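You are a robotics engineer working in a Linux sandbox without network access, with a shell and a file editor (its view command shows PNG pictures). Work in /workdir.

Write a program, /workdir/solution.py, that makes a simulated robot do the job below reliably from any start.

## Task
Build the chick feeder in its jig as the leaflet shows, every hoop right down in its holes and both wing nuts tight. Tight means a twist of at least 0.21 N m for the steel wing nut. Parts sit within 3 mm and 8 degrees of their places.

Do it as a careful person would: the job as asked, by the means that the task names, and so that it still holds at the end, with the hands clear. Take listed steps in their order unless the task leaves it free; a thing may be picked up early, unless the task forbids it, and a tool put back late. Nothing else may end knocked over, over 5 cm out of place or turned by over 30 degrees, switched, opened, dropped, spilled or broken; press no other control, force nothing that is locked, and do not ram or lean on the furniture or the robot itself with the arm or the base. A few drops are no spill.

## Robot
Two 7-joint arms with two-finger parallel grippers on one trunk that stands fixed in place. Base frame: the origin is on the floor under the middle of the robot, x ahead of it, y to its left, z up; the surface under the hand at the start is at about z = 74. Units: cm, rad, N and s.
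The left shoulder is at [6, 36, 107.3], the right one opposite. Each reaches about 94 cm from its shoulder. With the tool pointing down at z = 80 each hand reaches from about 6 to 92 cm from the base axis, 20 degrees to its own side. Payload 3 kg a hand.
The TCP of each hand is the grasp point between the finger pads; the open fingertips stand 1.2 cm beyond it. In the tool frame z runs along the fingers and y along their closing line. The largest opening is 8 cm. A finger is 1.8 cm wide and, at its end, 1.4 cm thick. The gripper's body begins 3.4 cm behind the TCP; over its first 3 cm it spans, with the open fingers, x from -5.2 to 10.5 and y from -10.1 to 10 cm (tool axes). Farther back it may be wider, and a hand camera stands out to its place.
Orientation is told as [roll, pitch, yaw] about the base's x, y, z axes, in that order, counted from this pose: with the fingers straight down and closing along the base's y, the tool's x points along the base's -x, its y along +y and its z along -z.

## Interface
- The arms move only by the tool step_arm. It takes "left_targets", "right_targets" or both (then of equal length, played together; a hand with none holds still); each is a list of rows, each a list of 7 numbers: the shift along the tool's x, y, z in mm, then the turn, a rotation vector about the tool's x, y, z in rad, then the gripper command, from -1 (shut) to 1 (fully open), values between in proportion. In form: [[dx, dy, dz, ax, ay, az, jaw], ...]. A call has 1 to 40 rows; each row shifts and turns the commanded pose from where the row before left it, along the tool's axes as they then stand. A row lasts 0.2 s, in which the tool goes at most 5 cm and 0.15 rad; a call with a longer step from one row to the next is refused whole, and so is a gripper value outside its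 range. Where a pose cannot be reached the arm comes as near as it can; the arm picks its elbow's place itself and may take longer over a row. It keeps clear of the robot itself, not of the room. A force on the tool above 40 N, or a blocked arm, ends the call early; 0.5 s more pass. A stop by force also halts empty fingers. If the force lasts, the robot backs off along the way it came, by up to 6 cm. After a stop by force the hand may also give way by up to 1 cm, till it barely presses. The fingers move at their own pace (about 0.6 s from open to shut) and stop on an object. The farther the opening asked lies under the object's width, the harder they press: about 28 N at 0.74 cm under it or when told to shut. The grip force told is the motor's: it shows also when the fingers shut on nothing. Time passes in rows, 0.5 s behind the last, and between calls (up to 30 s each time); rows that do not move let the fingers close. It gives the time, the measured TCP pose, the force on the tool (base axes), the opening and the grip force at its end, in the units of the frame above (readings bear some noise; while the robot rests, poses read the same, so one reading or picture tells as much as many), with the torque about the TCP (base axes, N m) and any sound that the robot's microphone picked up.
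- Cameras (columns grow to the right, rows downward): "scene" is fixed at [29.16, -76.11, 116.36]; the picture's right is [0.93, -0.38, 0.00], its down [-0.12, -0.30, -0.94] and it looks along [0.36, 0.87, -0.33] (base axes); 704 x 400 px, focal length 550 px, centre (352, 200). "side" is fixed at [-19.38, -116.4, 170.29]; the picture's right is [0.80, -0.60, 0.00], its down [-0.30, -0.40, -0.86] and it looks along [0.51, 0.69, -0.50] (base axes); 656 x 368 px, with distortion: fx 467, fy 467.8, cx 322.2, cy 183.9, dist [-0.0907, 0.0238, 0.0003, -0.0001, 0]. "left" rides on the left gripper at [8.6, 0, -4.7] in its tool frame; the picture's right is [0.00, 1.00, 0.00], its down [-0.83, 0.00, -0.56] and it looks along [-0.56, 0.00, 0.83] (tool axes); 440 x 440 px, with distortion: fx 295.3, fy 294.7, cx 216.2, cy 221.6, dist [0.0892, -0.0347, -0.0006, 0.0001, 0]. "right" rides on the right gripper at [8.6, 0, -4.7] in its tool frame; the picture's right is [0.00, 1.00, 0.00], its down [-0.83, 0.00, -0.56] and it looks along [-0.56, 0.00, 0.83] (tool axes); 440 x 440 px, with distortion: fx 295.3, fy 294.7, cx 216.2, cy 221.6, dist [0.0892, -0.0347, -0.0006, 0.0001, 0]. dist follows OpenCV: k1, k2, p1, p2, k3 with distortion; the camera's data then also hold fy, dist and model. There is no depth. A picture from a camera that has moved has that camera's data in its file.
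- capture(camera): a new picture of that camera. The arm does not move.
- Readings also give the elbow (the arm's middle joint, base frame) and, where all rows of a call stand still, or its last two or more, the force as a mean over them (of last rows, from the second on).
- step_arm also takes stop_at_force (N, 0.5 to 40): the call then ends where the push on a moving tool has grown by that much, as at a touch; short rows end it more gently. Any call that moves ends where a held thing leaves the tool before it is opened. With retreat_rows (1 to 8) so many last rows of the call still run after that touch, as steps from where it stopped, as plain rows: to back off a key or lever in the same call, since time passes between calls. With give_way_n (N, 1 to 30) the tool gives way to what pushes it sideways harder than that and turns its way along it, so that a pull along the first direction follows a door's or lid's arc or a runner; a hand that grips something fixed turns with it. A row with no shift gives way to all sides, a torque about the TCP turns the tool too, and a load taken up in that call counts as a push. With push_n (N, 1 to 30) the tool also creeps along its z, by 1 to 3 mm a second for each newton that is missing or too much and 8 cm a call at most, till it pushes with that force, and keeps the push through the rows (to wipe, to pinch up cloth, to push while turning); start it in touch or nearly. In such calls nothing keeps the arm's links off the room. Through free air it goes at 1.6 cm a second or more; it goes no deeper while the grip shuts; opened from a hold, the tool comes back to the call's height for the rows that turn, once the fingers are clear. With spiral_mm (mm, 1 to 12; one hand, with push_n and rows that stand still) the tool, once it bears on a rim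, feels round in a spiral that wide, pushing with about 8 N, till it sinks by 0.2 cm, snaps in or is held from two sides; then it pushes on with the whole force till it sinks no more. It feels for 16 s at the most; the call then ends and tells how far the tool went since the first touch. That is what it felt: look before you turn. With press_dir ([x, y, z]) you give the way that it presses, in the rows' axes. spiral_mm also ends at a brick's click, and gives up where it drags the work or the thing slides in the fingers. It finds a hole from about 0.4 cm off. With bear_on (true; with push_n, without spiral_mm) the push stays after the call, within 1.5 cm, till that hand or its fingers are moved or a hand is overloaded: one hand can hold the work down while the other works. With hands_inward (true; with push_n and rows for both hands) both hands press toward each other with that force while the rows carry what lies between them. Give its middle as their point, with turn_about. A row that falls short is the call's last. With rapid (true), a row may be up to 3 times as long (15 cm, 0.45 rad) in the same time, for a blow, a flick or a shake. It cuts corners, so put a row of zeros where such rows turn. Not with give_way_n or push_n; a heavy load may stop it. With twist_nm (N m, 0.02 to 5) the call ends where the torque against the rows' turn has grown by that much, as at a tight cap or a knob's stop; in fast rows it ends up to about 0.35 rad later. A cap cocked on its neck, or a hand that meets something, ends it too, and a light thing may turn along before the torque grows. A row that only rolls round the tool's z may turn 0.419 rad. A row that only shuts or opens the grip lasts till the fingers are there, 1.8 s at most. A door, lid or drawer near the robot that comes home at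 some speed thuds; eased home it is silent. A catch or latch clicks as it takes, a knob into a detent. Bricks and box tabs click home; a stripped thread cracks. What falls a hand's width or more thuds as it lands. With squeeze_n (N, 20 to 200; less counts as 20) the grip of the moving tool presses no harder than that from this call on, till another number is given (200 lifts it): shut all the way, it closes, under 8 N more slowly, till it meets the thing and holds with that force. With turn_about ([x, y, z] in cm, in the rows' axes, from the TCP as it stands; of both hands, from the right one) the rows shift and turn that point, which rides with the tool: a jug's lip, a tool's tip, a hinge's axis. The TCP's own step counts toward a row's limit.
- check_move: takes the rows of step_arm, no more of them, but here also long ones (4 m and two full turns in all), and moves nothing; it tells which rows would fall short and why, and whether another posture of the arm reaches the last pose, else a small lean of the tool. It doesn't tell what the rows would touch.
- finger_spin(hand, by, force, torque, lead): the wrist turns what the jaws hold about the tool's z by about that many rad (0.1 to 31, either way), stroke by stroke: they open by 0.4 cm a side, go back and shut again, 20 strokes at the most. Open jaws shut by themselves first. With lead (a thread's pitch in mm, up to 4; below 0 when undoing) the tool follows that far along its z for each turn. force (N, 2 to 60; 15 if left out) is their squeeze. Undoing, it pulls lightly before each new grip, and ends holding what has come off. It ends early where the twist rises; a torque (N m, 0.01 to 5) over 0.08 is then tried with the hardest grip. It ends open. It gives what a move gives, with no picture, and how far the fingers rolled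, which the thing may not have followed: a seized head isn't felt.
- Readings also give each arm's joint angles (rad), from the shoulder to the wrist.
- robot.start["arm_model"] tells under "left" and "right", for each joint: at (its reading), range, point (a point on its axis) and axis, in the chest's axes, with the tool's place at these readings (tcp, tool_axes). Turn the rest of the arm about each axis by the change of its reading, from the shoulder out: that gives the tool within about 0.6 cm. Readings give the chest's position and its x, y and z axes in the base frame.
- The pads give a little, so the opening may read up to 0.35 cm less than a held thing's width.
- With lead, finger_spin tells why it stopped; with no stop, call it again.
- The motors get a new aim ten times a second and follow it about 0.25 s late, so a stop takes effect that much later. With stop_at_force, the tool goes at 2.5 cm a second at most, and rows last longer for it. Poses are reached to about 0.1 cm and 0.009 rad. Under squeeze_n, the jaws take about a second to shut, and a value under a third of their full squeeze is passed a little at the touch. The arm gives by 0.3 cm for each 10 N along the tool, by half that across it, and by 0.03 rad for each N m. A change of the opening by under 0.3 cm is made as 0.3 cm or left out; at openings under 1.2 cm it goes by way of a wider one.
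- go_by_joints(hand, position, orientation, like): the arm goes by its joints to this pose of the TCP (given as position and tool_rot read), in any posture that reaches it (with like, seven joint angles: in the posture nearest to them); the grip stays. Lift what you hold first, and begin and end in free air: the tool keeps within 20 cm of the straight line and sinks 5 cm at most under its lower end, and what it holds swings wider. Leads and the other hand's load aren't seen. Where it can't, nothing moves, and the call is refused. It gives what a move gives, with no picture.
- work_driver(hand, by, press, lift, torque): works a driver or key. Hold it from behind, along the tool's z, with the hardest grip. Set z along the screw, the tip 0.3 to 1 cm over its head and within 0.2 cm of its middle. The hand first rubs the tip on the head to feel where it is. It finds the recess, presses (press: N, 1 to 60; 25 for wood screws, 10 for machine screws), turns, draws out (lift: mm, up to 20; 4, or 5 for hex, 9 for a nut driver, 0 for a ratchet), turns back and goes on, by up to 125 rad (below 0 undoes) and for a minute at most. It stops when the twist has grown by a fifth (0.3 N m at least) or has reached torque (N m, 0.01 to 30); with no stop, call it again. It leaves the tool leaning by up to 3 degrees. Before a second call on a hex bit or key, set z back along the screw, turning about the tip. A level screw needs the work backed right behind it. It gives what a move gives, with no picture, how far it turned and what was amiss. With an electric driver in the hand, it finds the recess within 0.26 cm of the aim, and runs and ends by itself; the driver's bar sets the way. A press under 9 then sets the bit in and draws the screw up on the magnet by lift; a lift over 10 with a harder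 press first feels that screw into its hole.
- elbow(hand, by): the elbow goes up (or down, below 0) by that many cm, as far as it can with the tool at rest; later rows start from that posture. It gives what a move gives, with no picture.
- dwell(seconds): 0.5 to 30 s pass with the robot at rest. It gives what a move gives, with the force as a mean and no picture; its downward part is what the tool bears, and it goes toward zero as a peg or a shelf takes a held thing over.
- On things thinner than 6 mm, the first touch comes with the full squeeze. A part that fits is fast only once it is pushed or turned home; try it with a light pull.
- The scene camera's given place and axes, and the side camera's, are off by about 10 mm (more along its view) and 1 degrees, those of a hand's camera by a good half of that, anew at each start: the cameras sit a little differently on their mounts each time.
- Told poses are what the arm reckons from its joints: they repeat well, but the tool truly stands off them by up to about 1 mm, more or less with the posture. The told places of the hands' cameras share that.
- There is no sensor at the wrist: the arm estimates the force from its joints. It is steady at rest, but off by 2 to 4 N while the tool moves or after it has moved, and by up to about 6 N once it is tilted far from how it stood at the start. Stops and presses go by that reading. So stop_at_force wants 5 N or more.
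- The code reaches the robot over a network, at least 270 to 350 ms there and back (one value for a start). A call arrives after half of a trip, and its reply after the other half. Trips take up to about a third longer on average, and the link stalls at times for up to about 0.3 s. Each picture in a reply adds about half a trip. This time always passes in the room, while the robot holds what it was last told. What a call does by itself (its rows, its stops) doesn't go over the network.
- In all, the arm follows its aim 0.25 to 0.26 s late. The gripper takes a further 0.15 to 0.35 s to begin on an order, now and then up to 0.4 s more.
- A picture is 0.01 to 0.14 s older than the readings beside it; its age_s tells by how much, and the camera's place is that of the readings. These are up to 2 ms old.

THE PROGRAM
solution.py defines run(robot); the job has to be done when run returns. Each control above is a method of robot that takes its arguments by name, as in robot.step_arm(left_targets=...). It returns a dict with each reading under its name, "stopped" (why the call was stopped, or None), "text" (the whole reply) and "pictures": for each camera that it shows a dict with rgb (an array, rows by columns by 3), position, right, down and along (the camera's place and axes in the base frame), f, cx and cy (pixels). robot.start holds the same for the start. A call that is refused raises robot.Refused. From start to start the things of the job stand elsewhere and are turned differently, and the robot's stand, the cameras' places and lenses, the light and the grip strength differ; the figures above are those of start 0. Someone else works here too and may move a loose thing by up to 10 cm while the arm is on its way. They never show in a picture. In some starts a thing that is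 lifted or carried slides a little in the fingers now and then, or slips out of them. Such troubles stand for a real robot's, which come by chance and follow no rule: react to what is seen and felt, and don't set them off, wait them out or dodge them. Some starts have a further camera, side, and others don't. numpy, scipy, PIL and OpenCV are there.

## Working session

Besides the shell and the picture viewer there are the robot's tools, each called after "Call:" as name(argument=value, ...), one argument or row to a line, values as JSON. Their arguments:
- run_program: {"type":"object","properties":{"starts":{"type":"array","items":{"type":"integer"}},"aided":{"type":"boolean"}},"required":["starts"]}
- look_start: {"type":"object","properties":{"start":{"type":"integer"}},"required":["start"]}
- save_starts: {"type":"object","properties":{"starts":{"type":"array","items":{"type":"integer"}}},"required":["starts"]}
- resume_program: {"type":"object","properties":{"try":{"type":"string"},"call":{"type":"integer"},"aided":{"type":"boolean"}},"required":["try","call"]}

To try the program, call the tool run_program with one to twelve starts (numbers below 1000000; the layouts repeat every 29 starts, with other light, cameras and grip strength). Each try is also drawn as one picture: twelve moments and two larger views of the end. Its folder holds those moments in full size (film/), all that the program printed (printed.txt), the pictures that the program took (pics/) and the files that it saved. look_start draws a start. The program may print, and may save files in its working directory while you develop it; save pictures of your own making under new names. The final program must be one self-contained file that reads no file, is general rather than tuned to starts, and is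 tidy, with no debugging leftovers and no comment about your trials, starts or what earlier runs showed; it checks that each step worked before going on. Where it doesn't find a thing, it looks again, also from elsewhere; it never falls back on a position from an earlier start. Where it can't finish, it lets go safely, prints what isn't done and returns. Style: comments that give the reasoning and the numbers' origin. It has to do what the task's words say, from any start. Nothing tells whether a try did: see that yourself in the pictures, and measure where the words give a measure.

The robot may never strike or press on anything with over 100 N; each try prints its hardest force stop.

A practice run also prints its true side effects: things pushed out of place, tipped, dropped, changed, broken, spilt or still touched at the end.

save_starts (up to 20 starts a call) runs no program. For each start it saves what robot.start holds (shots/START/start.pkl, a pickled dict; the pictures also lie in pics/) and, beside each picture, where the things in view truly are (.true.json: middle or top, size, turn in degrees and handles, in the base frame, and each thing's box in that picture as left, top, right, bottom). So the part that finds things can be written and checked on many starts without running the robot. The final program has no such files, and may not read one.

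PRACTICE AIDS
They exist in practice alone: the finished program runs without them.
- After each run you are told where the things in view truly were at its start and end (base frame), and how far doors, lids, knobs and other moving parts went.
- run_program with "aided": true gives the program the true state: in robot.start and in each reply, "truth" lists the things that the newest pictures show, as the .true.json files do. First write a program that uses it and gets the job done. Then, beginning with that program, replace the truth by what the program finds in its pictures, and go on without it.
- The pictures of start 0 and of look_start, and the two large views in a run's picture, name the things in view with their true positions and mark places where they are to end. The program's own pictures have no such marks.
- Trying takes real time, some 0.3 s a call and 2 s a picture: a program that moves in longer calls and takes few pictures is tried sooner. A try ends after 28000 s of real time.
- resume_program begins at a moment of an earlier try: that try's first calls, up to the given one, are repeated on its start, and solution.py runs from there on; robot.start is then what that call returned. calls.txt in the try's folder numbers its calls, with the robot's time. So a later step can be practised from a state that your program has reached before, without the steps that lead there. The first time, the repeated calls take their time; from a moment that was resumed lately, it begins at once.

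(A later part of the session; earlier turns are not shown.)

```bash
cd /workdir && cat src/55_search.py; cat dev/n.sh; cat dev/u.py
```

```text
# ------------------------------------------------------ searching for things

CELL = 0.4                               # of the search grid
WORK_AREA = (30, 96), (-60, 52)          # what the arms reach of the bench


def sheet(half_x, half_y, z, step=1.0):
    return patch(Pose([0, 0, z]), half_x, half_y, step).reshape(-1, 3)


def fence(half_x, half_y, z, step=1.0):
    """Points along a rectangle's sides."""
    corners = np.array([[-1, -1, 1], [1, -1, 1], [1, 1, 1], [-1, 1, 1], [-1, -1, 1]]) * [half_x, half_y, z]
    return np.vstack([edge(a, b, spacing=step).points for a, b in zip(corners, corners[1:])])


def up_the_leaflet(xs, heights):
    return np.array([[x, z * np.tan(np.radians(LEAFLET_LEAN)), z] for x in xs for z in heights])


# For each kind: its material, points that should show it, points that should not, and the yaws to try.
LOOKS = {
    "leaflet": ("paper", up_the_leaflet(np.linspace(-20.3, 20.3, 15), (0.8, 3)),
                np.vstack([up_the_leaflet(np.linspace(-20, 20, 15), [-0.8]),
                           up_the_leaflet((-22.5, -21.8, 21.8, 22.5), (0, 0.8, 3))]), np.arange(-130, -49, 2)),
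    "rack": ("pine", sheet(12.6, 4.2, 1.8, 1.4), fence(13.8, 5.6, 1.8), np.arange(0, 180, 3)),
    "block": ("pine", sheet(3.3, 3.3, 2, 1.1), fence(4.9, 4.4, 2), np.arange(0, 180, 6)),
    "bar": ("red", sheet(11.6, 0.4, 1.2, 0.4)[::2], fence(13, 1.9, 1.2), np.arange(0, 180, 2)),
    "bracket": ("steel", np.vstack([sheet(2.4, 1.6, 0.2, 0.8) - 1.2 * X,
                                    [[UPRIGHT, y, z] for y in (-1.4, -0.5, 0.5, 1.4) for z in (2, 5, 8, 10.5)]]),
                np.vstack([[[2.5, y, 0.2] for y in np.linspace(-2, 2, 7)],
                           [[x, y, 0.2] for x in np.linspace(-2, 2, 6) for y in (-2.6, 2.6)],
                           [[UPRIGHT, y, z] for y in (-2.7, 2.7) for z in (5, 8, 10.5)]]), np.arange(0, 360, 6)),
    "nut": ("steel", sheet(0.8, 0.4, 1, 0.4), fence(2.2, 1.8, 1, 0.8), np.arange(0, 180, 30)),
}


def covered(view, things, grow=3):
    """A mask of the pixels in which known things or the fingers show."""
    mask = np.zeros(view.bright.shape, np.uint8)
    for thing in things:
        solids = thing.part.boxes if thing.part.opaque else [(thing.part.cloud.min(0), thing.part.cloud.max(0))]
        for low, high in solids:
            points = thing.pose(np.vstack([cuboid(low, high, 1.5).points, box_corners(np.array([low]), np.array([high]))[0]]))
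            seen = view.cam.inv()(points)
            points = points[np.abs(seen[:, :2]).max(1) < 1.3 * seen[:, 2]]   # as far out as the lens's model holds
            if len(points) > 2:
                cv2.fillConvexPoly(mask, cv2.convexHull(np.round(view.project(points)).astype(np.int32)), 1)
    mask = cv2.dilate(mask, np.ones((2 * grow + 1,) * 2))
    return (mask > 0) | ~view.shows(np.indices(mask.shape)[::-1].transpose(1, 2, 0), 1)


def candidates(views, kind, known, height, area=WORK_AREA, count=4):
    """The best few (score, flat pose) at which the pictures' colours look like a thing of some kind."""
    material, inside, outside, yaws = LOOKS[kind]
    rim = int(np.abs(np.vstack([inside, outside])[:, :2]).max() * 1.1 / CELL) + 4
    xs, ys = (np.arange(low - rim * CELL, high + rim * CELL, CELL) for low, high in area)
    seen = [(~covered(view, known)).astype(np.float32) for view in views]
    images = [np.dstack([view.material(material) * clear, clear]) for view, clear in zip(views, seen)]
    maps = {}
    for z in set(np.r_[inside[:, 2], outside[:, 2]]):
        grid = np.stack(np.meshgrid(xs, ys, [height + z], indexing="ij"), -1)[:, :, 0]
        total = sum(view.sample(image, grid) for view, image in zip(views, images))
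        # What no picture shows counts as rather not of that material.
        maps[z] = (total[..., 0] - 0.4 * np.maximum(1 - total[..., 1], 0)) / np.maximum(total[..., 1], 1)
    best = np.full((len(xs) - 2 * rim, len(ys) - 2 * rim), -np.inf, np.float32)
    best_yaw = np.zeros_like(best)
    for yaw in yaws:
        score = np.zeros_like(best)
        for points, weight in ((inside, 0.5 / len(inside)), (outside, -0.5 / len(outside))):
            cells = np.round(points @ turn(Z, yaw).T / CELL).astype(int) + rim
            for (i, j, _), z in zip(cells, points[:, 2]):
                score += weight * maps[z][i:i + len(best), j:j + best.shape[1]]
        best_yaw[score > best] = yaw
        best = np.maximum(best, score)
    found = []
    for _ in range(count):
        i, j = np.unravel_index(best.argmax(), best.shape)
        found.append((float(best[i, j]), flat([xs[i + rim], ys[j + rim], height], best_yaw[i, j])))
        best[max(i - 5, 0):i + 6, max(j - 5, 0):j + 6] = -np.inf
    return found


def best_fit(views, outline, guesses, solids, blockers):
    """Of several rough poses (score, pose), the one that fits colours and edges best: (merit, pose)."""
    fits = []
    for score, guess in guesses:
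        pose, share = fit_outline(views, outline, sliding(guess), np.array([0.5, 0.5, 4]), (7, 4, 2),
                                  lambda pose: solids(pose) + blockers)
        fits.append((min(score, 0.8) + share - 1 if score > 0.2 else -1, pose))
    return max(fits, key=lambda fit: fit[0])


def identify(bench, views, kind, area=WORK_AREA):
    """Adds to the bench the thing of some kind that shows best beside the known ones; returns it or None."""
    known, blockers = bench.standing(), bench.blockers()
    part, guesses = PARTS[kind], candidates(views, kind, known, bench.height, area, 8 if kind == "nut" else 3)
    outline = part.outline
    if kind == "nut":
        # Too small for more than its place from afar.  Grey patches on the bench's far edge are less likely.
        score, pose = max(guesses, key=lambda guess: guess[0] - 0.3 * (norm(guess[1].p[:2]) > 88))
        return bench.add(kind, NUT_SPOT, pose) if score > 0.35 else None
    if kind == "leaflet":
        guesses = [(score, pose @ Pose([0, 0, 0], turn(X, -LEAFLET_LEAN))) for score, pose in guesses]
    elif kind == "bar":
        guesses = [(score, pose.shifted(BAR_HALF * Z)) for score, pose in guesses]
    elif kind == "block":                # nearly square, so its colours leave a quarter turn open
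        guesses += [(score, pose.turned(Z, 90, pose.p)) for score, pose in guesses]
    elif kind == "bracket":              # its upright may mirror the wood, so the colours leave open at which end it is
        guesses += [(score, pose.turned(Z, 180, pose(-1.22 * X))) for score, pose in guesses]
    merit, pose = best_fit(views, outline, guesses, part.solids, blockers)
    if merit < -0.1:
        return None
    thing = bench.add(kind, part, pose)
    if kind in STOCK:
        take_stock(bench, views, thing)
    return thing


def take_stock(bench, views, holder):
    """Adds the hoops that stand in a rack, or the partitions in a block."""
    kind, places = STOCK[holder.name]
    part = PARTS[kind]
    for place in places:
        blockers = bench.blockers()
        for lean in (0, 12, -12) if kind == "hoop" else [0]:
            pose, share = fit_outline(views, part.outline, sliding(leaning(holder.pose @ place, lean)), np.array([0.1, 0.1, 0.5]),
                                      (4, 2), lambda pose: part.solids(pose) + blockers)
            if share > (0.6 if lean else 0.45):
                bench.add(kind, part, leaning(pose, 0)).holder = holder
                break


def overview(bench, hand, spots, distance=38):
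    """Pictures of the bench around some spots (x, y, pitch), from high above all that stands on it."""
    views = []
    for x, y, pitch in spots:
        hand.jaw = 8.0
        bench.travel(hand, hand.within_reach(viewpoint(np.array([x, y, bench.height]), distance, 0, pitch)))
        views.append(hand.look())
    return views


def close_looks(bench, hand, thing, target, count=2, nearest=15.0):
    """Pictures of a spot on a thing, from as near as there is room and from sides well apart."""
    cloud, blockers, options = bench.cloud(), bench.blockers([thing]), []
    for distance, yaw, pitch in itertools.product(nearest + np.array([0, 4, 8, 13]), range(-120, 121, 30), (-10, 5, 20, 35)):
        pose = viewpoint(target, distance, yaw, pitch)
        eye = pose(CAMERA_AT)
        if hand.slack(pose) > 1.5 and pose.p[2] > target[2] + 3:
            options.append((distance + abs(yaw) / 30 + abs(pitch - 5) / 10, pose, (eye - target) / distance))
    around = target + [[0, 0, 0.5], [1.2, 0, 0], [-1.2, 0, 0], [0, 1.2, 0], [0, -1.2, 0]]
    around = around[[all(box_gaps(pose.inv()([point]), low[None], high[None])[0] > 0.4 for pose, low, high in blockers)
                     for point in around]]
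    views, taken = [], []
    for _, pose, way in sorted(options, key=lambda option: option[0]):
        if (all(way @ other < np.cos(np.radians(32)) for other in taken) and not hidden(around, pose(CAMERA_AT), blockers).any()
                and bench.room([pose], 8, cloud) > 0.8):
            hand.jaw = 8.0
            bench.travel(hand, pose)
            views.append(hand.look())
            taken.append(way)
            if len(views) == count:
                break
    return views


def match_shape(views, pieces, material, rests, centre, reach, known, step=0.06):
    """Slides the silhouette of some convex pieces over close pictures, for each of some poses that they may rest in.

    Returns (share, pose), the best first; the share of the silhouette that shows the material runs from -1 to 1.
    """
    middle = np.vstack(pieces).mean(0)
    size = 1.5 * norm(np.vstack(pieces) - middle).max()
    level = Pose(at_height(centre, np.mean([rest(middle)[2] for rest in rests])))
    grid, n = patch(level, reach + size, reach + size, step), int(size / step)
    maps = [view.sample(np.where(covered(view, known, 1), -0.1, view.material(material)).astype(np.float32), grid)
            for view in views]
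    found = []
    for rest in rests:
        pose, total, area = rest.shifted(at_height(centre - rest(middle), 0)), 0, 0
        for view, seen in zip(views, maps):
            mask = np.zeros((2 * n + 1, 2 * n + 1), np.uint8)
            for piece in pieces:
                way = pose(piece) - view.cam.p
                cast = view.cam.p + way * ((level.p[2] - view.cam.p[2]) / way[:, 2:]) - level.p
                cv2.fillConvexPoly(mask, cv2.convexHull(np.int32(16 * (cast[:, 1::-1] / step + n))), 1, shift=4)
            total, area = total + cv2.matchTemplate(seen, mask.astype(np.float32), cv2.TM_CCORR), area + int(mask.sum())
        i, j = np.unravel_index(total.argmax(), total.shape)
        found.append((total[i, j], total[i, j] / area, pose.shifted(grid[i + n, j + n] - level.p)))
    return [match[1:] for match in sorted(found, key=lambda match: -match[0])]


def survey(bench, wanted):
    """Looks over the whole bench for things of some kinds; a second time, nearer, for any still missing."""
    missing, views = list(wanted), []
    for distance, spots in ((38, ((48, 8, 22), (48, 33, 22), (74, 30, 26), (74, 6, 28), (76, 4, 4))),
                            (30, ((42, 2, 22), (42, 24, 22), (50, 46, 22), (66, 46, 22), (62, 26, 34),
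                                  (80, 36, 22), (80, 18, 22), (78, 2, 26)))):
        for hand in bench.hands:
            views += overview(bench, hand, [(x, y * hand.sign, pitch) for x, y, pitch in spots], distance)
        # Large things first: what they hide is then left out of the search for the small ones.
        missing = [kind for kind in missing if identify(bench, views, kind) is None]
        if not missing:
            break
    return missing


def find_again(bench, thing):
    """Forgets where a thing was and looks for it: near there, else everywhere."""
    thing = thing.holder or thing
    bench.things = [t for t in bench.things if thing not in (t, t.holder)]
    x, y = thing.pose.p[:2]
    hand = bench.left if y > 0 else bench.right
    views = overview(bench, hand, [(min(x, 78), y - 7, 26), (min(x, 78), y + 7, 10)], 34)
    if not identify(bench, views, thing.name, ((x - 14, x + 14), (y - 14, y + 14))) and survey(bench, [thing.name]):
        raise Trouble(f"the {thing.name} is not to be found")

#!/bin/bash
# n.sh run start [grep -v pattern]
grep -v "${3:-^$}" /workdir/runs/$(printf %03d $1)*_start$2/notes.txt | sed 's/stopped in row//; s/the force on the tool changed by as much as was asked; the commanded pose now l//; s/the torque grew by the amount asked; the commanded pose is now the measured one/TQ/' | cut -c1-${W:-170}
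import sys,pickle,glob,cv2,numpy as np
sys.path.insert(0,'/workdir/dev')
from sol import *
from truth import truth
import sol; sol.note=lambda t:print(t); sol.mark=lambda *a:None
np.set_printoptions(suppress=True,precision=3,linewidth=200)
def load(run,start=None):
    f=glob.glob(f'/workdir/runs/{int(run):03d}_start{"*" if start is None else start}/log.pkl')[0]; return pickle.load(open(f,'rb'))
def starts(run): return sorted(int(f.split('start')[1].split('/')[0]) for f in glob.glob(f'/workdir/runs/{int(run):03d}_start*/log.pkl'))
def mont(ims,cols,out='/workdir/dev/a.png'):
    ims=[cv2.cvtColor(i,cv2.COLOR_GRAY2BGR) if i.ndim==2 else i for i in ims]
    h=max(i.shape[0] for i in ims); w=max(i.shape[1] for i in ims)
    ims=[cv2.copyMakeBorder(i,0,h-i.shape[0],0,w-i.shape[1],0) for i in ims]
    while len(ims)%cols: ims.append(ims[0]*0)
    cv2.imwrite(out,np.vstack([np.hstack(ims[i:i+cols]) for i in range(0,len(ims),cols)]))
def V(l,mount=None):
    p,R,o=l.get('at') or (l['p'],l['R'],l['open'])
    return View(l['pic'],l['mount'] if mount is None else mount,l['open'],l.get('hues'),[(Pose(p,R),a,b) for a,b,_ in zip(*hand_boxes(o))])
def draw(v,pts=(),sc=1.,box=None,txt='',gam=.8,pts2=()):
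    im=v.rgb[:,:,::-1]; x0=y0=0
    if box is not None:
        x0,y0,x1,y1=[int(b) for b in box]; im=cv2.getRectSubPix(np.ascontiguousarray(im),(x1-x0,y1-y0),((x0+x1-1)/2,(y0+y1-1)/2))
    im=cv2.resize(im,None,fx=sc,fy=sc,interpolation=cv2.INTER_CUBIC if sc>=1 else cv2.INTER_AREA)
    im=(255*(im/255.)**gam).astype(np.uint8)
    for P,col in ((pts,(0,255,0)),(pts2,(0,0,255))):
      if len(P):
        for u in v.project(np.array(P).reshape(-1,3)):
            c=(u-[x0,y0]+.5)*sc-.5; cv2.circle(im,(int(c[0]*16),int(c[1]*16)),12,col,-1,cv2.LINE_AA,4)
    if txt: cv2.putText(im,txt,(3,13),0,.45,(0,255,255),1)
    return im
def around(v,p,half): u=v.project(p); return (u[0]-half,u[1]-half,u[0]+half,u[1]+half)
def grid(v,o,ex,ey,w,h,res=.02,step=.5,gam=.75,txt=''):
    nx,ny=int(w/res/2),int(h/res/2)
    a,b=np.meshgrid(np.arange(-nx,nx+1)*res,-np.arange(-ny,ny+1)*res)
    im=v.sample(v.rgb,np.array(o)+a[...,None]*ex+b[...,None]*ey)[:,:,::-1]; im=(255*(im/255.)**gam).astype(np.uint8).copy()
    for i in range(-60,61):
        for j in range(-60,61):
            u,t=int(round(i*step/res+nx)),int(round(-j*step/res+ny))
            if 0<=u<=2*nx and 0<=t<=2*ny: cv2.circle(im,(u,t),2 if (i%2==0 and j%2==0) else 1,(0,0,255) if i==0 or j==0 else (0,255,0),-1)
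    if txt: cv2.putText(im,txt,(3,13),0,.45,(0,255,255),1)
    return im
def TT(l): return Pose(*l['trough'])
def tr(run,s,name): return [t for t in pickle.load(open(f'/workdir/runs/{int(run):03d}_start{s}/truth.pkl','rb')) if t['name']==name]
def drawo(v,o,sc=1,box=None,txt='',boxes=(),anywhere=False,gam=.8):
    idx=edge_profiles(v,o,1,boxes,anywhere)[0]; return draw(v,o.points[idx],sc,box,txt,gam)
def survey_views(run,s):
    L=load(run,s)
    if run==10:
        M=pickle.load(open('/workdir/dev/m10.pkl','rb')); return [V(l,M[s,l['side']][0]) for l in L if l['tag']=='survey'],flat(*M[s,'left'][1:])
    return [V(l) for l in L if l['tag']=='survey'],TT(L[-1])
def hues_of(run,s,side,T,mount):
    shots=[V(l,mount) for l in load(run,s) if l['side']==side and l['tag'] in('cal','calibrate')]
    ar=patch(Pose([0,0,-RIM]),24,16,.5); areas=patch(Pose([0,0,FLOOR]),11,2,.5),ar[np.abs(ar[...,1])>8][None]
    return [np.median(np.vstack([v.sample(v.hue,T(a))[v.shows(v.project(T(a)))] for v in shots]),axis=0) for a in areas]
def survey2(run,s):
    vs,T=survey_views(run,s)
    for side,part in (('right',vs[:4]),('left',vs[4:])):
        m=Rotation.from_matrix((part[0].told.inv()@part[0].cam).R).as_rotvec(); m=np.r_[(part[0].told.inv()@part[0].cam).p,m]
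        h=hues_of(run,s,side,T,m)
        for v in part: v.hues=h
    return vs,T
class FakeRobot:
    class Refused(Exception): pass
    start=pickle.load(open('/workdir/shots/0/start.pkl','rb'))
def marks(run,s): return pickle.load(open(glob.glob(f'/workdir/runs/{int(run):03d}*_start{s}/marks.pkl')[0],'rb'))
def bench_of(S):
    _pq=lambda P: None if P is None else Pose(*P)
    B=Bench(FakeRobot()); B.height=S['height']
    for n,p,P,_,seat,tight in S['things']: t=B.add(n,getattr(sol,p),_pq(P)); t.seat=_pq(seat)
    for t,row in zip(B.things,S['things']): t.holder=None if row[3] is None else B.things[row[3]]
    B.trough=next(t for t in B.things if t.name=='trough')
    for h,d in zip(B.hands,S['hands']):
        h.mount=np.array(d['mount']); h.trough=_pq(d['trough']); h.hues=[np.array(x) for x in d['hues']]; h.aim=h.pose=_pq(d['aim']); h.jaw=d['jaw']
        h.held=None if d['held'] is None else B.things[d['held']]; h.hold=_pq(d['hold'])
    return B
def why(B,h,tool,opening,without=()):
    rooms={f'{t.name}':round(B.room([tool.shifted(r*Z) for r in (0,2,5)],opening,t.pose(t.part.cloud)),2) for t in sorted(B.standing(without),key=lambda t:-B.room([tool.shifted(r*Z) for r in (0,2,5)],opening,t.pose(t.part.cloud)))}
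    return 'slack %.1f %.1f'%(h.slack(tool),h.slack(tool.shifted(7*Z))),{k:float(v) for k,v in rooms.items() if v<0.9}
```

```bash
cd /workdir && cat src/70_nuts.py src/35_parts.py
```

```text
# ------------------------------------------------------------- the wing nuts

BETWEEN_TIPS = WING_LEVEL * Z


def resting(R):
    """A nut with some axes that rests on the level z = 0, with the middle of its wing tips over the origin."""
    points = (NUT.outline.points - BETWEEN_TIPS) @ R.T
    return Pose(-R @ BETWEEN_TIPS - points[:, 2].min() * Z, R)


# It stands, lies with its wings level, lies rolled onto either wing, or lies on both wings with its base up.
STANDING, LYING, *ASKEW = [resting(turn(X, tilt) @ turn(Z, spin)) for tilt, spin in ((0, 0), (90, 0), (90, 19), (90, -19), (117, 0))]
# To stand it up, a hand takes it by its wing tips and pitches over by more than 55 degrees; from within
# 36 degrees of upright it falls onto its base.  Pairs of pitches for taking and for letting go:
# A rolled nut has one tip on the bench, which only the whole lower edge of a pad catches.
TURN_UP = {"level": [(-8, 56), (0, 60), (6, 64)], "rolled": [(0, 58), (0, 62)], "base up": [(-25, 60)]}
# A nut may lie so near the jig that the fingers only fit if they take it with part of their width.
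ANY_WAY = list(itertools.product(range(0, 360, 15), (-24, -17, -9, 0, 8, 16, 26, 38), (0, -0.4, 0.4, -0.65, 0.65)))


def off_the_bench(rest, ways):
    """How to take a resting nut in some ways (yaw, pitch, aside): midway between the points that the pads will meet."""
    points, upright, found = rest(NUT.outline.points), rest.R[2, 2] > 0.7, []
    for yaw, pitch, aside in ways:
        along = points @ heading(yaw + 90)
        ends = [np.average(points, axis=0, weights=np.exp(k * along / 0.08)) for k in (-1, 1)]
        askew = abs((ends[1] - ends[0]) @ heading(yaw))
        middle = (ends[0] + ends[1]) / 2 + aside * heading(yaw)
        height = pad_height(pitch) + 0.3 * upright
        found.append(grip_at(at_height(middle, height), yaw, pitch, 2 * askew + 10 * aside ** 2, rest))
    return Handling(found, 4.2, (1.0 if ways is ANY_WAY else 2.5, 3.3), grounded=not upright)


def fit_nut(bench, nut, views, level):
    """The best (merit, pose) for a nut that stands or lies on a level, near where it is thought to be."""
    others, blockers, fits = bench.standing([nut]), bench.blockers([nut]), []
    # The sides of an upright nut mirror the wood; only what faces up looks like steel.
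    tops = [piece[piece[:, 2] > low] for piece, low in zip(NUT_PIECES, (0.9, 1.6, 1.6))]
    for rest in [STANDING, LYING] + ASKEW:
        pieces, yaws = (tops, range(0, 180, 15)) if rest is STANDING else (NUT_PIECES, range(0, 360, 15))
        for share, guess in match_shape(views, pieces, "steel", [flat(level * Z, yaw) @ rest for yaw in yaws], nut.middle, 3.0, others)[:2]:
            place = lambda v: sliding(guess)(v).nudged([0, 0, 0, 0, 0, np.radians(v[3])]).shifted(v[4] * Z)
            spin = 6 if abs(rest.R[2, 2]) < 0.1 else 0.01
            pose, edges = fit_outline(views, NUT.outline, place, np.array([0.1, 0.1, 6, spin, 0.05]), (5, 3, 2, 1.5),
                                      lambda pose: NUT.solids(pose) + blockers)
            fits.append((edges + 0.2 * share, pose))
    note(f"study {[round(float(f[0]), 2) for f in fits]}")
    return max(fits, key=lambda fit: fit[0])


def study_nut(bench, nut):
    """Finds out from close by where a nut is, and returns how it rests."""
    hand = max(bench.hands, key=lambda hand: min(hand.slack(Pose(nut.middle + 8 * Z, down())), 8) - norm(hand.aim.p - nut.middle) / 8)
    views, level = close_looks(bench, hand, nut, at_height(nut.middle, bench.height + 0.7)), hand.trough.p[2] - RIM
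    merit, pose = fit_nut(bench, nut, views, level) if views else (0, None)
    note(f"  {hand.side} {pose and np.round(pose(Z), 1)} {pose and np.round(pose.R[2], 2)}")
    if merit < 0.78:                     # nuts reach 0.9 and more, other things 0.7 at the most
        if nut.part is NUT_SPOT:
            bench.add("blemish", NUT_SPOT, nut.pose)   # so that the next search passes over it
        raise Mishap(nut, "is not where it seemed to be")
    rest = resting(turn(Z, -pose.yaw) @ pose.R)
    nut.part, nut.pose = NUT, flat(at_height(pose(BETWEEN_TIPS), level), pose.yaw) @ rest
    return rest


def raised(release, handling):
    """A pose for letting go over the level z = 0, raised as far as the hand needs to clear that."""
    low, high, needed = hand_boxes(handling.opening)
    corners = (release @ handling.grips[0][1].inv())(box_corners(low, high))
    return release.shifted(max((needed - corners[..., 2].min(1)).max(), 0) * Z)


def stand_up(bench, nut, hand):
    """Moves and turns a nut until it stands upright where a hand can take it.  Returns False if it is hemmed in."""
    to_stud = STANDING, HANDLING["nut"], [hand]
    to_turn = LYING, off_the_bench(LYING, [(90, -25, 0)]), bench.hands
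    for _ in range(8):
        rest, choices = study_nut(bench, nut), []
        upright = rest.R[2, 2] > 0.7
        if upright and ease(bench, nut.pose, HANDLING["nut"], [hand], beside_feeder(bench, nut)) < 2.5:
            return True
        if not upright:
            spots = free_spots(bench, nut, *to_stud, otherwise=6)
            for take, leave in TURN_UP["base up" if rest.R[2, 2] < -0.2 else "rolled" if abs(rest.R[2, 0]) > 0.12 else "level"]:
                handling = off_the_bench(rest, [(90, take, 0)])
                release = raised(resting(turn(X, take - leave) @ rest.R), handling)
                targets = [(cost + (leave - 56) / 3, spot @ release) for cost, spot in spots]
                choices.append((plan(bench, [nut], handling, targets), handling))
        choices = [choice for choice in choices if choice[0] and choice[0][0] < 15]
        if not choices:
            # It is only moved for now, to where there is room for the next step.
            handling = off_the_bench(rest, ANY_WAY)
            targets = [(cost, spot @ rest) for cost, spot in free_spots(bench, nut, *(to_stud if upright else to_turn))]
            choices = [(plan(bench, [nut], handling, targets), handling)]
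            if choices[0][0] is None:
                if make_room(bench, nut):
                    continue
                return False
        (_, mover, _, hold, target), handling = min(choices, key=lambda choice: choice[0][0])
        note(f"plan nut move {mover.side} {len(handling.grips)} to {np.round(target.p)} {target.yaw:.0f} pitch {angle_between((nut.pose @ hold.inv()).R, down(mover.split(nut.pose @ hold.inv())[0])):.0f} yaw {mover.split(nut.pose @ hold.inv())[0]:.0f} -> {mover.split(target @ hold.inv())[0]:.0f}")
        pick(bench, mover, nut, hold, handling)
        set_down(bench, mover, target, handling.opening)
    return False


def stand_nuts_up(bench):
    """Done before all else, as the hoops would bar the way to a nut that lies beside the jig."""
    for hand in bench.hands:
        persist(bench, lambda: stand_up(bench, loose(bench, "nut", lambda nut: nut.part is NUT_SPOT)[0], hand))


class Spanner:
    """A hand at a stud.  It leans away from the bracket, which lets it swing 45 degrees to either side."""

    SWING, OPENING = 45, 3.9
    TIGHT = 0.21                         # N m, as asked
    TRAVEL, TURNS = 0.58, 6              # from the thread's start down to the bracket; M6 has a pitch of 1 mm

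    def __init__(self, bench, hand, nut):
        self.bench, self.hand, self.nut = bench, hand, nut
        self.start = nut.seat.p          # where the nut met the thread
        self.swing, self.sunk = 0.0, 0.0

    @property
    def yaw(self):
        return self.hand.trough.yaw + (180 if self.start[0] > 0 else 0)

    def tool(self, swing, rise=0.0):
        # The pads span the wing tips and the top of the body; 2.5 mm inward, their lowest corner clears the jig.
        R = down(self.yaw + swing, NUT_PITCH)
        pad = self.hand.trough(self.start) + (1.5 - 0.75 * self.sunk + rise) * Z + 0.25 * heading(self.yaw + swing)
        return Pose(pad - R @ PAD, R)

    def turn_to(self, swing, step=8.0, **options):
        swings = np.linspace(self.swing, swing, int(np.ceil(abs(swing - self.swing) / step)) + 1)[1:]
        stopped = self.hand.follow([self.tool(s) for s in swings], **options)
        self.swing = wrap(self.hand.split(self.hand.pose)[0] - self.yaw) if stopped else swing
        return stopped

    def look(self):
        """A picture from above the nut."""
        bench, hand, lifted = self.bench, self.hand, self.tool(self.swing, 2.5)
        hand.jaw = self.OPENING
        if norm(hand.aim.p - lifted.p) < 3:
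            hand.follow(hand.line(lifted, 1.0) + hand.swing(self.tool(0, 5), lifted))
        else:
            bench.travel(hand, self.tool(0, 5))
        self.swing = 0.0
        return look_at_work(bench, hand, None)[0]

    def wings(self):
        """The swing at which the pads are parallel to the nut's wings."""
        bench, hand, nut, view = self.bench, self.hand, self.nut, self.look()
        blockers = bench.blockers([nut])
        boxes, fits = (lambda pose: NUT.solids(pose) + blockers), []
        guesses = [hand.trough @ flat(self.start - self.sunk * Z, yaw) for yaw in range(0, 180, 10)]
        for guess in sorted(guesses, key=lambda pose: -support([view], NUT.outline.placed(pose), boxes(pose), 3)[0])[:4]:
            fits.append(fit_outline([view], NUT.outline, lambda v: sliding(guess)(v).shifted(v[3] * Z),
                                    np.array([0.08, 0.08, 5, 0.08]), (5, 3, 2, 1.5), boxes))
        pose, share = max(fits, key=lambda fit: fit[1])
        note(f"wings {[round(f[1], 2) for f in fits]} {np.round(hand.trough.inv()(pose.p) - self.start, 2)} {pose.yaw:.0f} {[(t['centre'], t['yaw'], t['tilt']) for t in truths(hand, 'nut') if norm(t['centre'] - nut.pose.p) < 3]}")
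        return wrap(pose.yaw - self.yaw - 40, 180) + 40

    def shut(self):
        """False if the jaws have missed the nut: its body is 1.4 cm across, the stud 0.6."""
        self.hand.grip(0)
        missed = self.hand.opening < 1.0
        if missed:
            note(f"missed {self.hand.opening}")
            self.hand.grip(self.OPENING)
        return not missed

    def come_down(self, swing):
        self.hand.follow(self.hand.swing(self.tool(swing, 2.5)))
        self.hand.settle(self.tool(swing))
        self.swing = swing

    def spin_down(self):
        """Quarter turns, on the wing tips and on the body by turns, until the nut is about to seat."""
        turned, misses = 0.0, 0
        for _ in range(4 * self.TURNS):
            # The nut runs a degree or two ahead in each stroke, and 15 degrees off its tips slip from the pads:
            # so the hand looks at it again after each turn.  It was put on with its wings at 90 degrees.
            wings = self.wings()
            turned += wrap(90 - turned - wings, 180)
            self.come_down(min(wrap(wings - 5, 90) + 5, self.SWING))
            for stroke in range(4):
                if stroke:
                    self.turn_to(self.SWING - 1)
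                start, left = self.swing, 360 * self.TURNS - turned
                misses = 0 if self.shut() else misses + 1
                if misses:
                    break
                self.sunk = self.TRAVEL * min((turned + 90) / (360 * self.TURNS), 1)
                stiff = left < 5 or self.turn_to(max(-self.SWING, start - left), twist_nm=0.45)
                note(f"stroke {turned:.0f} {start:.0f}->{self.swing:.0f} w {self.hand.opening} M {self.hand.moment[2]:.2f} F {self.hand.force}")
                self.hand.grip(self.OPENING)
                turned += start - self.swing
                if stiff or turned > 360 * self.TURNS - 5:
                    return
            if misses == 3:
                self.look()
                self.nut.seat = None
                raise Mishap(self.nut, "is not on its stud")

    def tighten(self):
        """Short strokes, in which the pads' edges drive the wings, until the nut has more than once withstood the twist asked."""
        hand, excess = self.hand, 0.0
        for _ in range(50):
            # The edges meet the wings 33 degrees past parallel; 15 degrees on, a fast nut has pried the jaws open.
            self.come_down(float(np.clip(self.wings() - 20, 28 - self.SWING, self.SWING)))
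            if not self.shut():
                continue
            note(f"tighten {self.swing:.0f} w {hand.opening}")
            self.turn_to(self.swing - 28, 3, twist_nm=0.9)
            loaded = hand.moment[2]
            note(f"    loaded {self.swing:.0f} w {hand.opening} F {hand.force}")
            hand.grip(self.OPENING)
            # The told moment is off by up to 0.2 N m after a move, but the same before and after letting go.
            # What noise is left, 0.1 N m, is outweighed by adding up how far the strokes went past the mark.
            excess += max(loaded - hand.moment[2] - self.TIGHT, 0)
            note(f"    twist {loaded - hand.moment[2]:.2f}")
            if excess > 0.8:
                self.sunk = self.TRAVEL
                self.nut.seat = flat(self.start - self.TRAVEL * Z, self.wings() + self.yaw - hand.trough.yaw)
                return
        raise Trouble("the nut does not get tight")


def screw_on(bench, hand, seats):
    """Puts a nut on the stud on a hand's side and tightens it."""
    handling = HANDLING["nut"]
    nut = min(loose(bench, "nut"), key=lambda nut: (nut.pose.R[2, 2] < 0.7, ease(bench, nut.pose, handling, [hand], bench.cloud())))
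    choice = stand_up(bench, nut, hand) and plan_seating(bench, [nut], seats, [hand])
    if not choice:
        raise Mishap(nut, "is out of the hand's reach")
    pick(bench, hand, nut, choice[2], handling)
    insert(bench, hand, choice[3], handling)
    mark(bench, "screw")
    spanner = Spanner(bench, hand, nut)
    spanner.spin_down()
    mark(bench, "tighten")
    # The strokes jog the trough, and the bracket creeps round its stud; once clamped it would stay so.
    bracket = min((t for t in bench.things if t.name == "bracket"), key=lambda t: norm(t.pose.p - nut.pose.p))
    make_sure(bench, hand, bracket, lambda: [spanner.look()])
    spanner.tighten()

# ----------------------------------------------------------------- the parts

def box_corners(low, high):
    pick = np.array(list(itertools.product((False, True), repeat=3)))
    return np.where(pick, high[:, None], low[:, None])


class Part:
    """A shape: its outline for the cameras, and boxes (low, high) and their surface points for planning."""

    def __init__(self, outline, boxes, opaque=True):
        self.outline, self.opaque = outline, opaque
        self.boxes = np.array(boxes, float)
        clouds = []
        for low, high in self.boxes:
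            axes = [np.linspace(a, b, int(np.ceil((b - a) / 0.7)) + 1) for a, b in zip(low, high)]
            grid = np.stack(np.meshgrid(*axes), -1).reshape(-1, 3)
            clouds.append(grid[((grid == low) | (grid == high)).any(1)])
        self.cloud = np.vstack(clouds)

    def solids(self, pose):
        return [(pose, low, high) for low, high in self.boxes] if self.opaque else []


def solid(*boxes):
    return Part(Outline(*(cuboid(low, high) for low, high in boxes)), boxes)


def ring(centre, radius, faces, pieces=12):
    corners = [centre + radius * heading(360 * i / pieces) for i in range(pieces + 1)]
    return Outline(*(edge(a, b, faces((a + b) / 2 - centre)) for a, b in zip(corners, corners[1:])))


# Partition: origin in the middle of its top edge, x along that edge.
PARTITION_HEIGHT = 4.8
PARTITION = solid(([-2.7, -0.08, -PARTITION_HEIGHT], [2.7, 0.08, 0]))
# Its block: origin on the bench, x across the two slots.
BLOCK = solid(([-4, -3.5, 0], [4, 3.5, 2]))
BLOCK_PLACES = [flat([x, 0, 5.6], 90) for x in (-2, 2)]

# Hoop: origin on the wire's axis in the middle of its flat top, x toward a leg.
HOOP_LEG, HOOP_DROP = 3.45, 5.6
HOOP_BENDS = [[-HOOP_LEG, 0, -HOOP_DROP], [-HOOP_LEG, 0, -1.98], [-1.33, 0, 0],
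              [1.33, 0, 0], [HOOP_LEG, 0, -1.98], [HOOP_LEG, 0, -HOOP_DROP]]
HOOP_WIRE = Outline(*(edge(a, b, radius=0.15) for a, b in zip(HOOP_BENDS, HOOP_BENDS[1:])))
HOOP_TIPS = Outline(*(edge([3.59 * k, -0.06, -HOOP_DROP], [3.59 * k, 0.06, -HOOP_DROP], (k * X, k * X), spacing=0.02)
                      for k in (-1, 1)))
HOOP = Part(Outline(HOOP_WIRE, HOOP_TIPS), [(p - 0.13, p + 0.13) for p in HOOP_WIRE.points[::3]], opaque=False)
# Their rack: origin on the bench, x along the row.
RACK = solid(([-13, -4.75, 0], [13, 4.75, 1.8]))
RACK_PLACES = [flat([(i - 3.5) * 3.2, 0, 6.2], 90) for i in range(8)]

# Bracket: origin under its hole, x away from the upright.
UPRIGHT, SLOT_BOTTOM, BRACKET_HEIGHT = -4.17, 10.9, 12.4
FORK = [[2, 0.2], [2, 11], [1.15, BRACKET_HEIGHT], [0.5, BRACKET_HEIGHT], [0.28, 11.9], [0.28, SLOT_BOTTOM]]
BRACKET = Part(Outline(prism([[UPRIGHT - 0.1, k * y, z] for k in (1, -1) for y, z in FORK[::k]], 0.2 * X, ribs=False),
                       cuboid([UPRIGHT - 0.1, -2, 0], [1.83, 2, 0.2]), ring(0.2 * Z, 0.35, lambda out: (Z, Z))),
               [([UPRIGHT - 0.1, -2, 0], [1.83, 2, 0.2]), ([UPRIGHT - 0.1, -2, 0], [UPRIGHT + 0.1, 2, SLOT_BOTTOM]),
                ([UPRIGHT - 0.1, -1.5, SLOT_BOTTOM], [UPRIGHT + 0.1, -0.4, BRACKET_HEIGHT]),
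                ([UPRIGHT - 0.1, 0.4, SLOT_BOTTOM], [UPRIGHT + 0.1, 1.5, BRACKET_HEIGHT])])

# Bar: origin in its middle, x along it.
BAR_HALF, PIN_RADIUS = 0.85, 0.2
BAR = Part(Outline(cuboid([-12, -BAR_HALF, -BAR_HALF], [12, BAR_HALF, BAR_HALF], 0.3),
                   *(edge([12.1 * k, 0, 0], [13.3 * k, 0, 0], radius=PIN_RADIUS) for k in (-1, 1))),
           [([-12, -BAR_HALF, -BAR_HALF], [12, BAR_HALF, BAR_HALF]), ([-13.4, -0.1, -0.1], [13.4, 0.1, 0.1])])

# Wing nut: origin in the middle of its base, x along the wings.
NUT_RADIUS, NUT_BODY, NUT_HEIGHT, WING_REACH, WING_LEVEL = 0.7, 0.97, 2.0, 1.54, 1.3
WING = np.array([[0.68, 0, 0.33], [1.2, 0, 0.55], [WING_REACH, 0, WING_LEVEL], [1.47, 0, 1.8], [1.3, 0, 1.98],
                 [0.84, 0, 1.92], [0.55, 0, NUT_BODY]])
WINGS = [prism(WING * [k, 1, 1] - 0.13 * Y, 0.26 * Y, 0.15, ribs=False) for k in (-1, 1)]
NUT_RIMS = Outline(ring(0 * Z, NUT_RADIUS, lambda out: (out, -Z), 20), ring(NUT_BODY * Z, NUT_RADIUS, lambda out: (out, Z), 20))
NUT = Part(Outline(*(wing.where(np.abs(wing.points[:, 0]) + wing.points[:, 2].clip(NUT_BODY) > NUT_RADIUS + NUT_BODY) for wing in WINGS),
                   NUT_RIMS, ring(0 * Z, 0.31, lambda out: (-Z, -Z)), ring(NUT_BODY * Z, 0.31, lambda out: (Z, Z)),
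                   edge(0.05 * Z, 0.9 * Z, radius=NUT_RADIUS, spacing=0.12)),
           [([-0.62, -0.3, 0], [0.62, 0.3, NUT_BODY]), ([-0.3, -0.62, 0], [0.3, 0.62, NUT_BODY]),
            ([0.8, -0.13, 0.65], [1.4, 0.13, 1.9]), ([-1.4, -0.13, 0.65], [-0.8, 0.13, 1.9])])
NUT_PIECES = [NUT_RIMS.points] + [wing.points for wing in WINGS]
NUT_SPOT = solid(([-1.7, -1.7, 0], [1.7, 1.7, NUT_HEIGHT]))   # a nut that has not been seen closely yet

# Leaflet: an A3 sheet that leans back; origin in the middle of its lower edge, x along it, z up the sheet.
LEAFLET_LEAN = 27.0
LEAFLET = Part(Outline(edge([-21, 0, 0], [21, 0, 0], spacing=0.6),
                       *(edge([x, 0, 0], [x, 0, 20], spacing=0.6) for x in (-21, 21))),
               [([-21, 0, 0], [21, 0.2, 29.7])])

# Trough in its jig: origin in the middle at the rim's height, x along it to the robot's left.
RIM = 5.35                               # above the bench
FLOOR, END_PLATE, STUD_TOP = -3.68, -3.85, -2.15
GUIDE, STUD = 5.6, 16.55
HOLE_PITCH, HOLE_SPAN, HOLE_DIAMETER = 2.8, 6.9, 0.45
HOLES = np.array([[(i - 3.5) * HOLE_PITCH, side * HOLE_SPAN / 2, 0] for i in range(8) for side in (-1, 1)])
TROUGH_HALF = Outline(edge([-11.8, 4.137, 0], [11.8, 4.137, 0], (Z, Y), spacing=0.5),
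                      edge([-11.8, 2.785, 0], [11.8, 2.785, 0], (Z, -Y), spacing=0.5),
                      edge([12.01, -2.5, 0], [12.01, 2.5, 0], (Z, -X)), edge([12.18, -3.9, 0], [12.18, 3.9, 0], (Z, X)),
                      edge([12.18, -4, END_PLATE], [12.18, 4, END_PLATE], (X, X), spacing=0.15),
                      *(edge([12.18, 4.137 * k, -3.6], [12.18, 4.137 * k, -0.2], (X, k * Y)) for k in (-1, 1)),
                      edge([18.98, -4.7, END_PLATE], [18.98, 4.7, END_PLATE], (Z, Z)),
                      *(edge([13, y, END_PLATE], [18.7, y, END_PLATE], (Z, Z)) for y in (-4.99, 4.99)),
                      edge([STUD, 0, -3.5], [STUD, 0, -2.3], radius=0.3, spacing=0.05),
                      *(ring(hole, 0.24, lambda out: (Z, Z), 8) for hole in HOLES[::2]))
TROUGH_BOXES = [([-12.1, 2.85, FLOOR], [12.1, 4.1, 0]), ([12.04, -4.1, FLOOR], [12.17, 4.1, 0]),
                ([-20.6, 5.1, -RIM], [20.6, 6.6, -3.15]), ([19.1, -6.6, -RIM], [20.6, 6.6, -3.15]),
                ([0, -6.6, -RIM], [20.6, 6.6, -4.0])]
TROUGH = Part(Outline(TROUGH_HALF, TROUGH_HALF.placed(flat([0, 0, 0], 180))),
              TROUGH_BOXES + [([-x1, -y1, z0], [-x0, -y0, z1]) for (x0, y0, z0), (x1, y1, z1) in TROUGH_BOXES])
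FEEDER = solid(([-12.6, -3.6, 0], [12.6, 3.6, 4.6]), ([-12.6, -2, 0], [12.6, 2, 8.6]))   # all that will stand on it

PARTS = {"partition": PARTITION, "block": BLOCK, "hoop": HOOP, "rack": RACK, "bracket": BRACKET,
         "nut": NUT, "bar": BAR, "leaflet": LEAFLET}
STOCK = {"block": ("partition", BLOCK_PLACES), "rack": ("hoop", RACK_PLACES)}


def leaning(hoop, degrees):
    """A hoop's pose with the same tips, leaning by some angle."""
    return Pose(hoop(-HOOP_DROP * Z), turn(Z, hoop.yaw) @ turn(X, degrees)) @ Pose(HOOP_DROP * Z)


def hand_boxes(opening):
    """The hand in its tool frame: boxes, and the room that each should keep around it."""
    half = opening / 2
    boxes = [([-0.9, half, -0.6], [0.9, half + 1.4, FINGERTIP], 0.12),
             ([-1.1, half + 0.4, -1.3], [1.1, half + 1.85, -0.6], 0.15), ([-1.1, half + 0.6, -3.4], [1.1, half + 2.5, -1.3], 0.15)]
    boxes += [([x0, -y1, z0], [x1, -y0, z1], room) for (x0, y0, z0), (x1, y1, z1), room in boxes]
    boxes += [([-2.2, -10.2, -6], [2.2, 10.2, -3.4], 0.5), ([-3.0, -10.2, -11], [3.0, 10.2, -6], 0.5),   # body
              ([-5.2, -2.2, -8.7], [-2.8, 2.2, -4.4], 0.4),                                              # box on its back
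              ([8.2, -1.5, -7], [10.3, 1.5, -3.7], 0.4), ([2, -1.5, -10], [11.3, 1.5, -5.2], 0.4),       # camera, stalk
              ([-4.5, -8, -17], [8, 8, -11], 0.6), ([-8, -8, -28], [8, 8, -17], 1.0)]                    # wrist
    return [np.array(column, float) for column in zip(*boxes)]


def box_gaps(points, low, high):
    """For each box, its distance from the nearest of some points; negative if one is inside."""
    if not len(points):
        return np.full(len(low), np.inf)
    out = np.maximum(low[:, None] - points, points - high[:, None])
    return (norm(np.maximum(out, 0)) + np.minimum(out.max(2), 0)).min(1)
```

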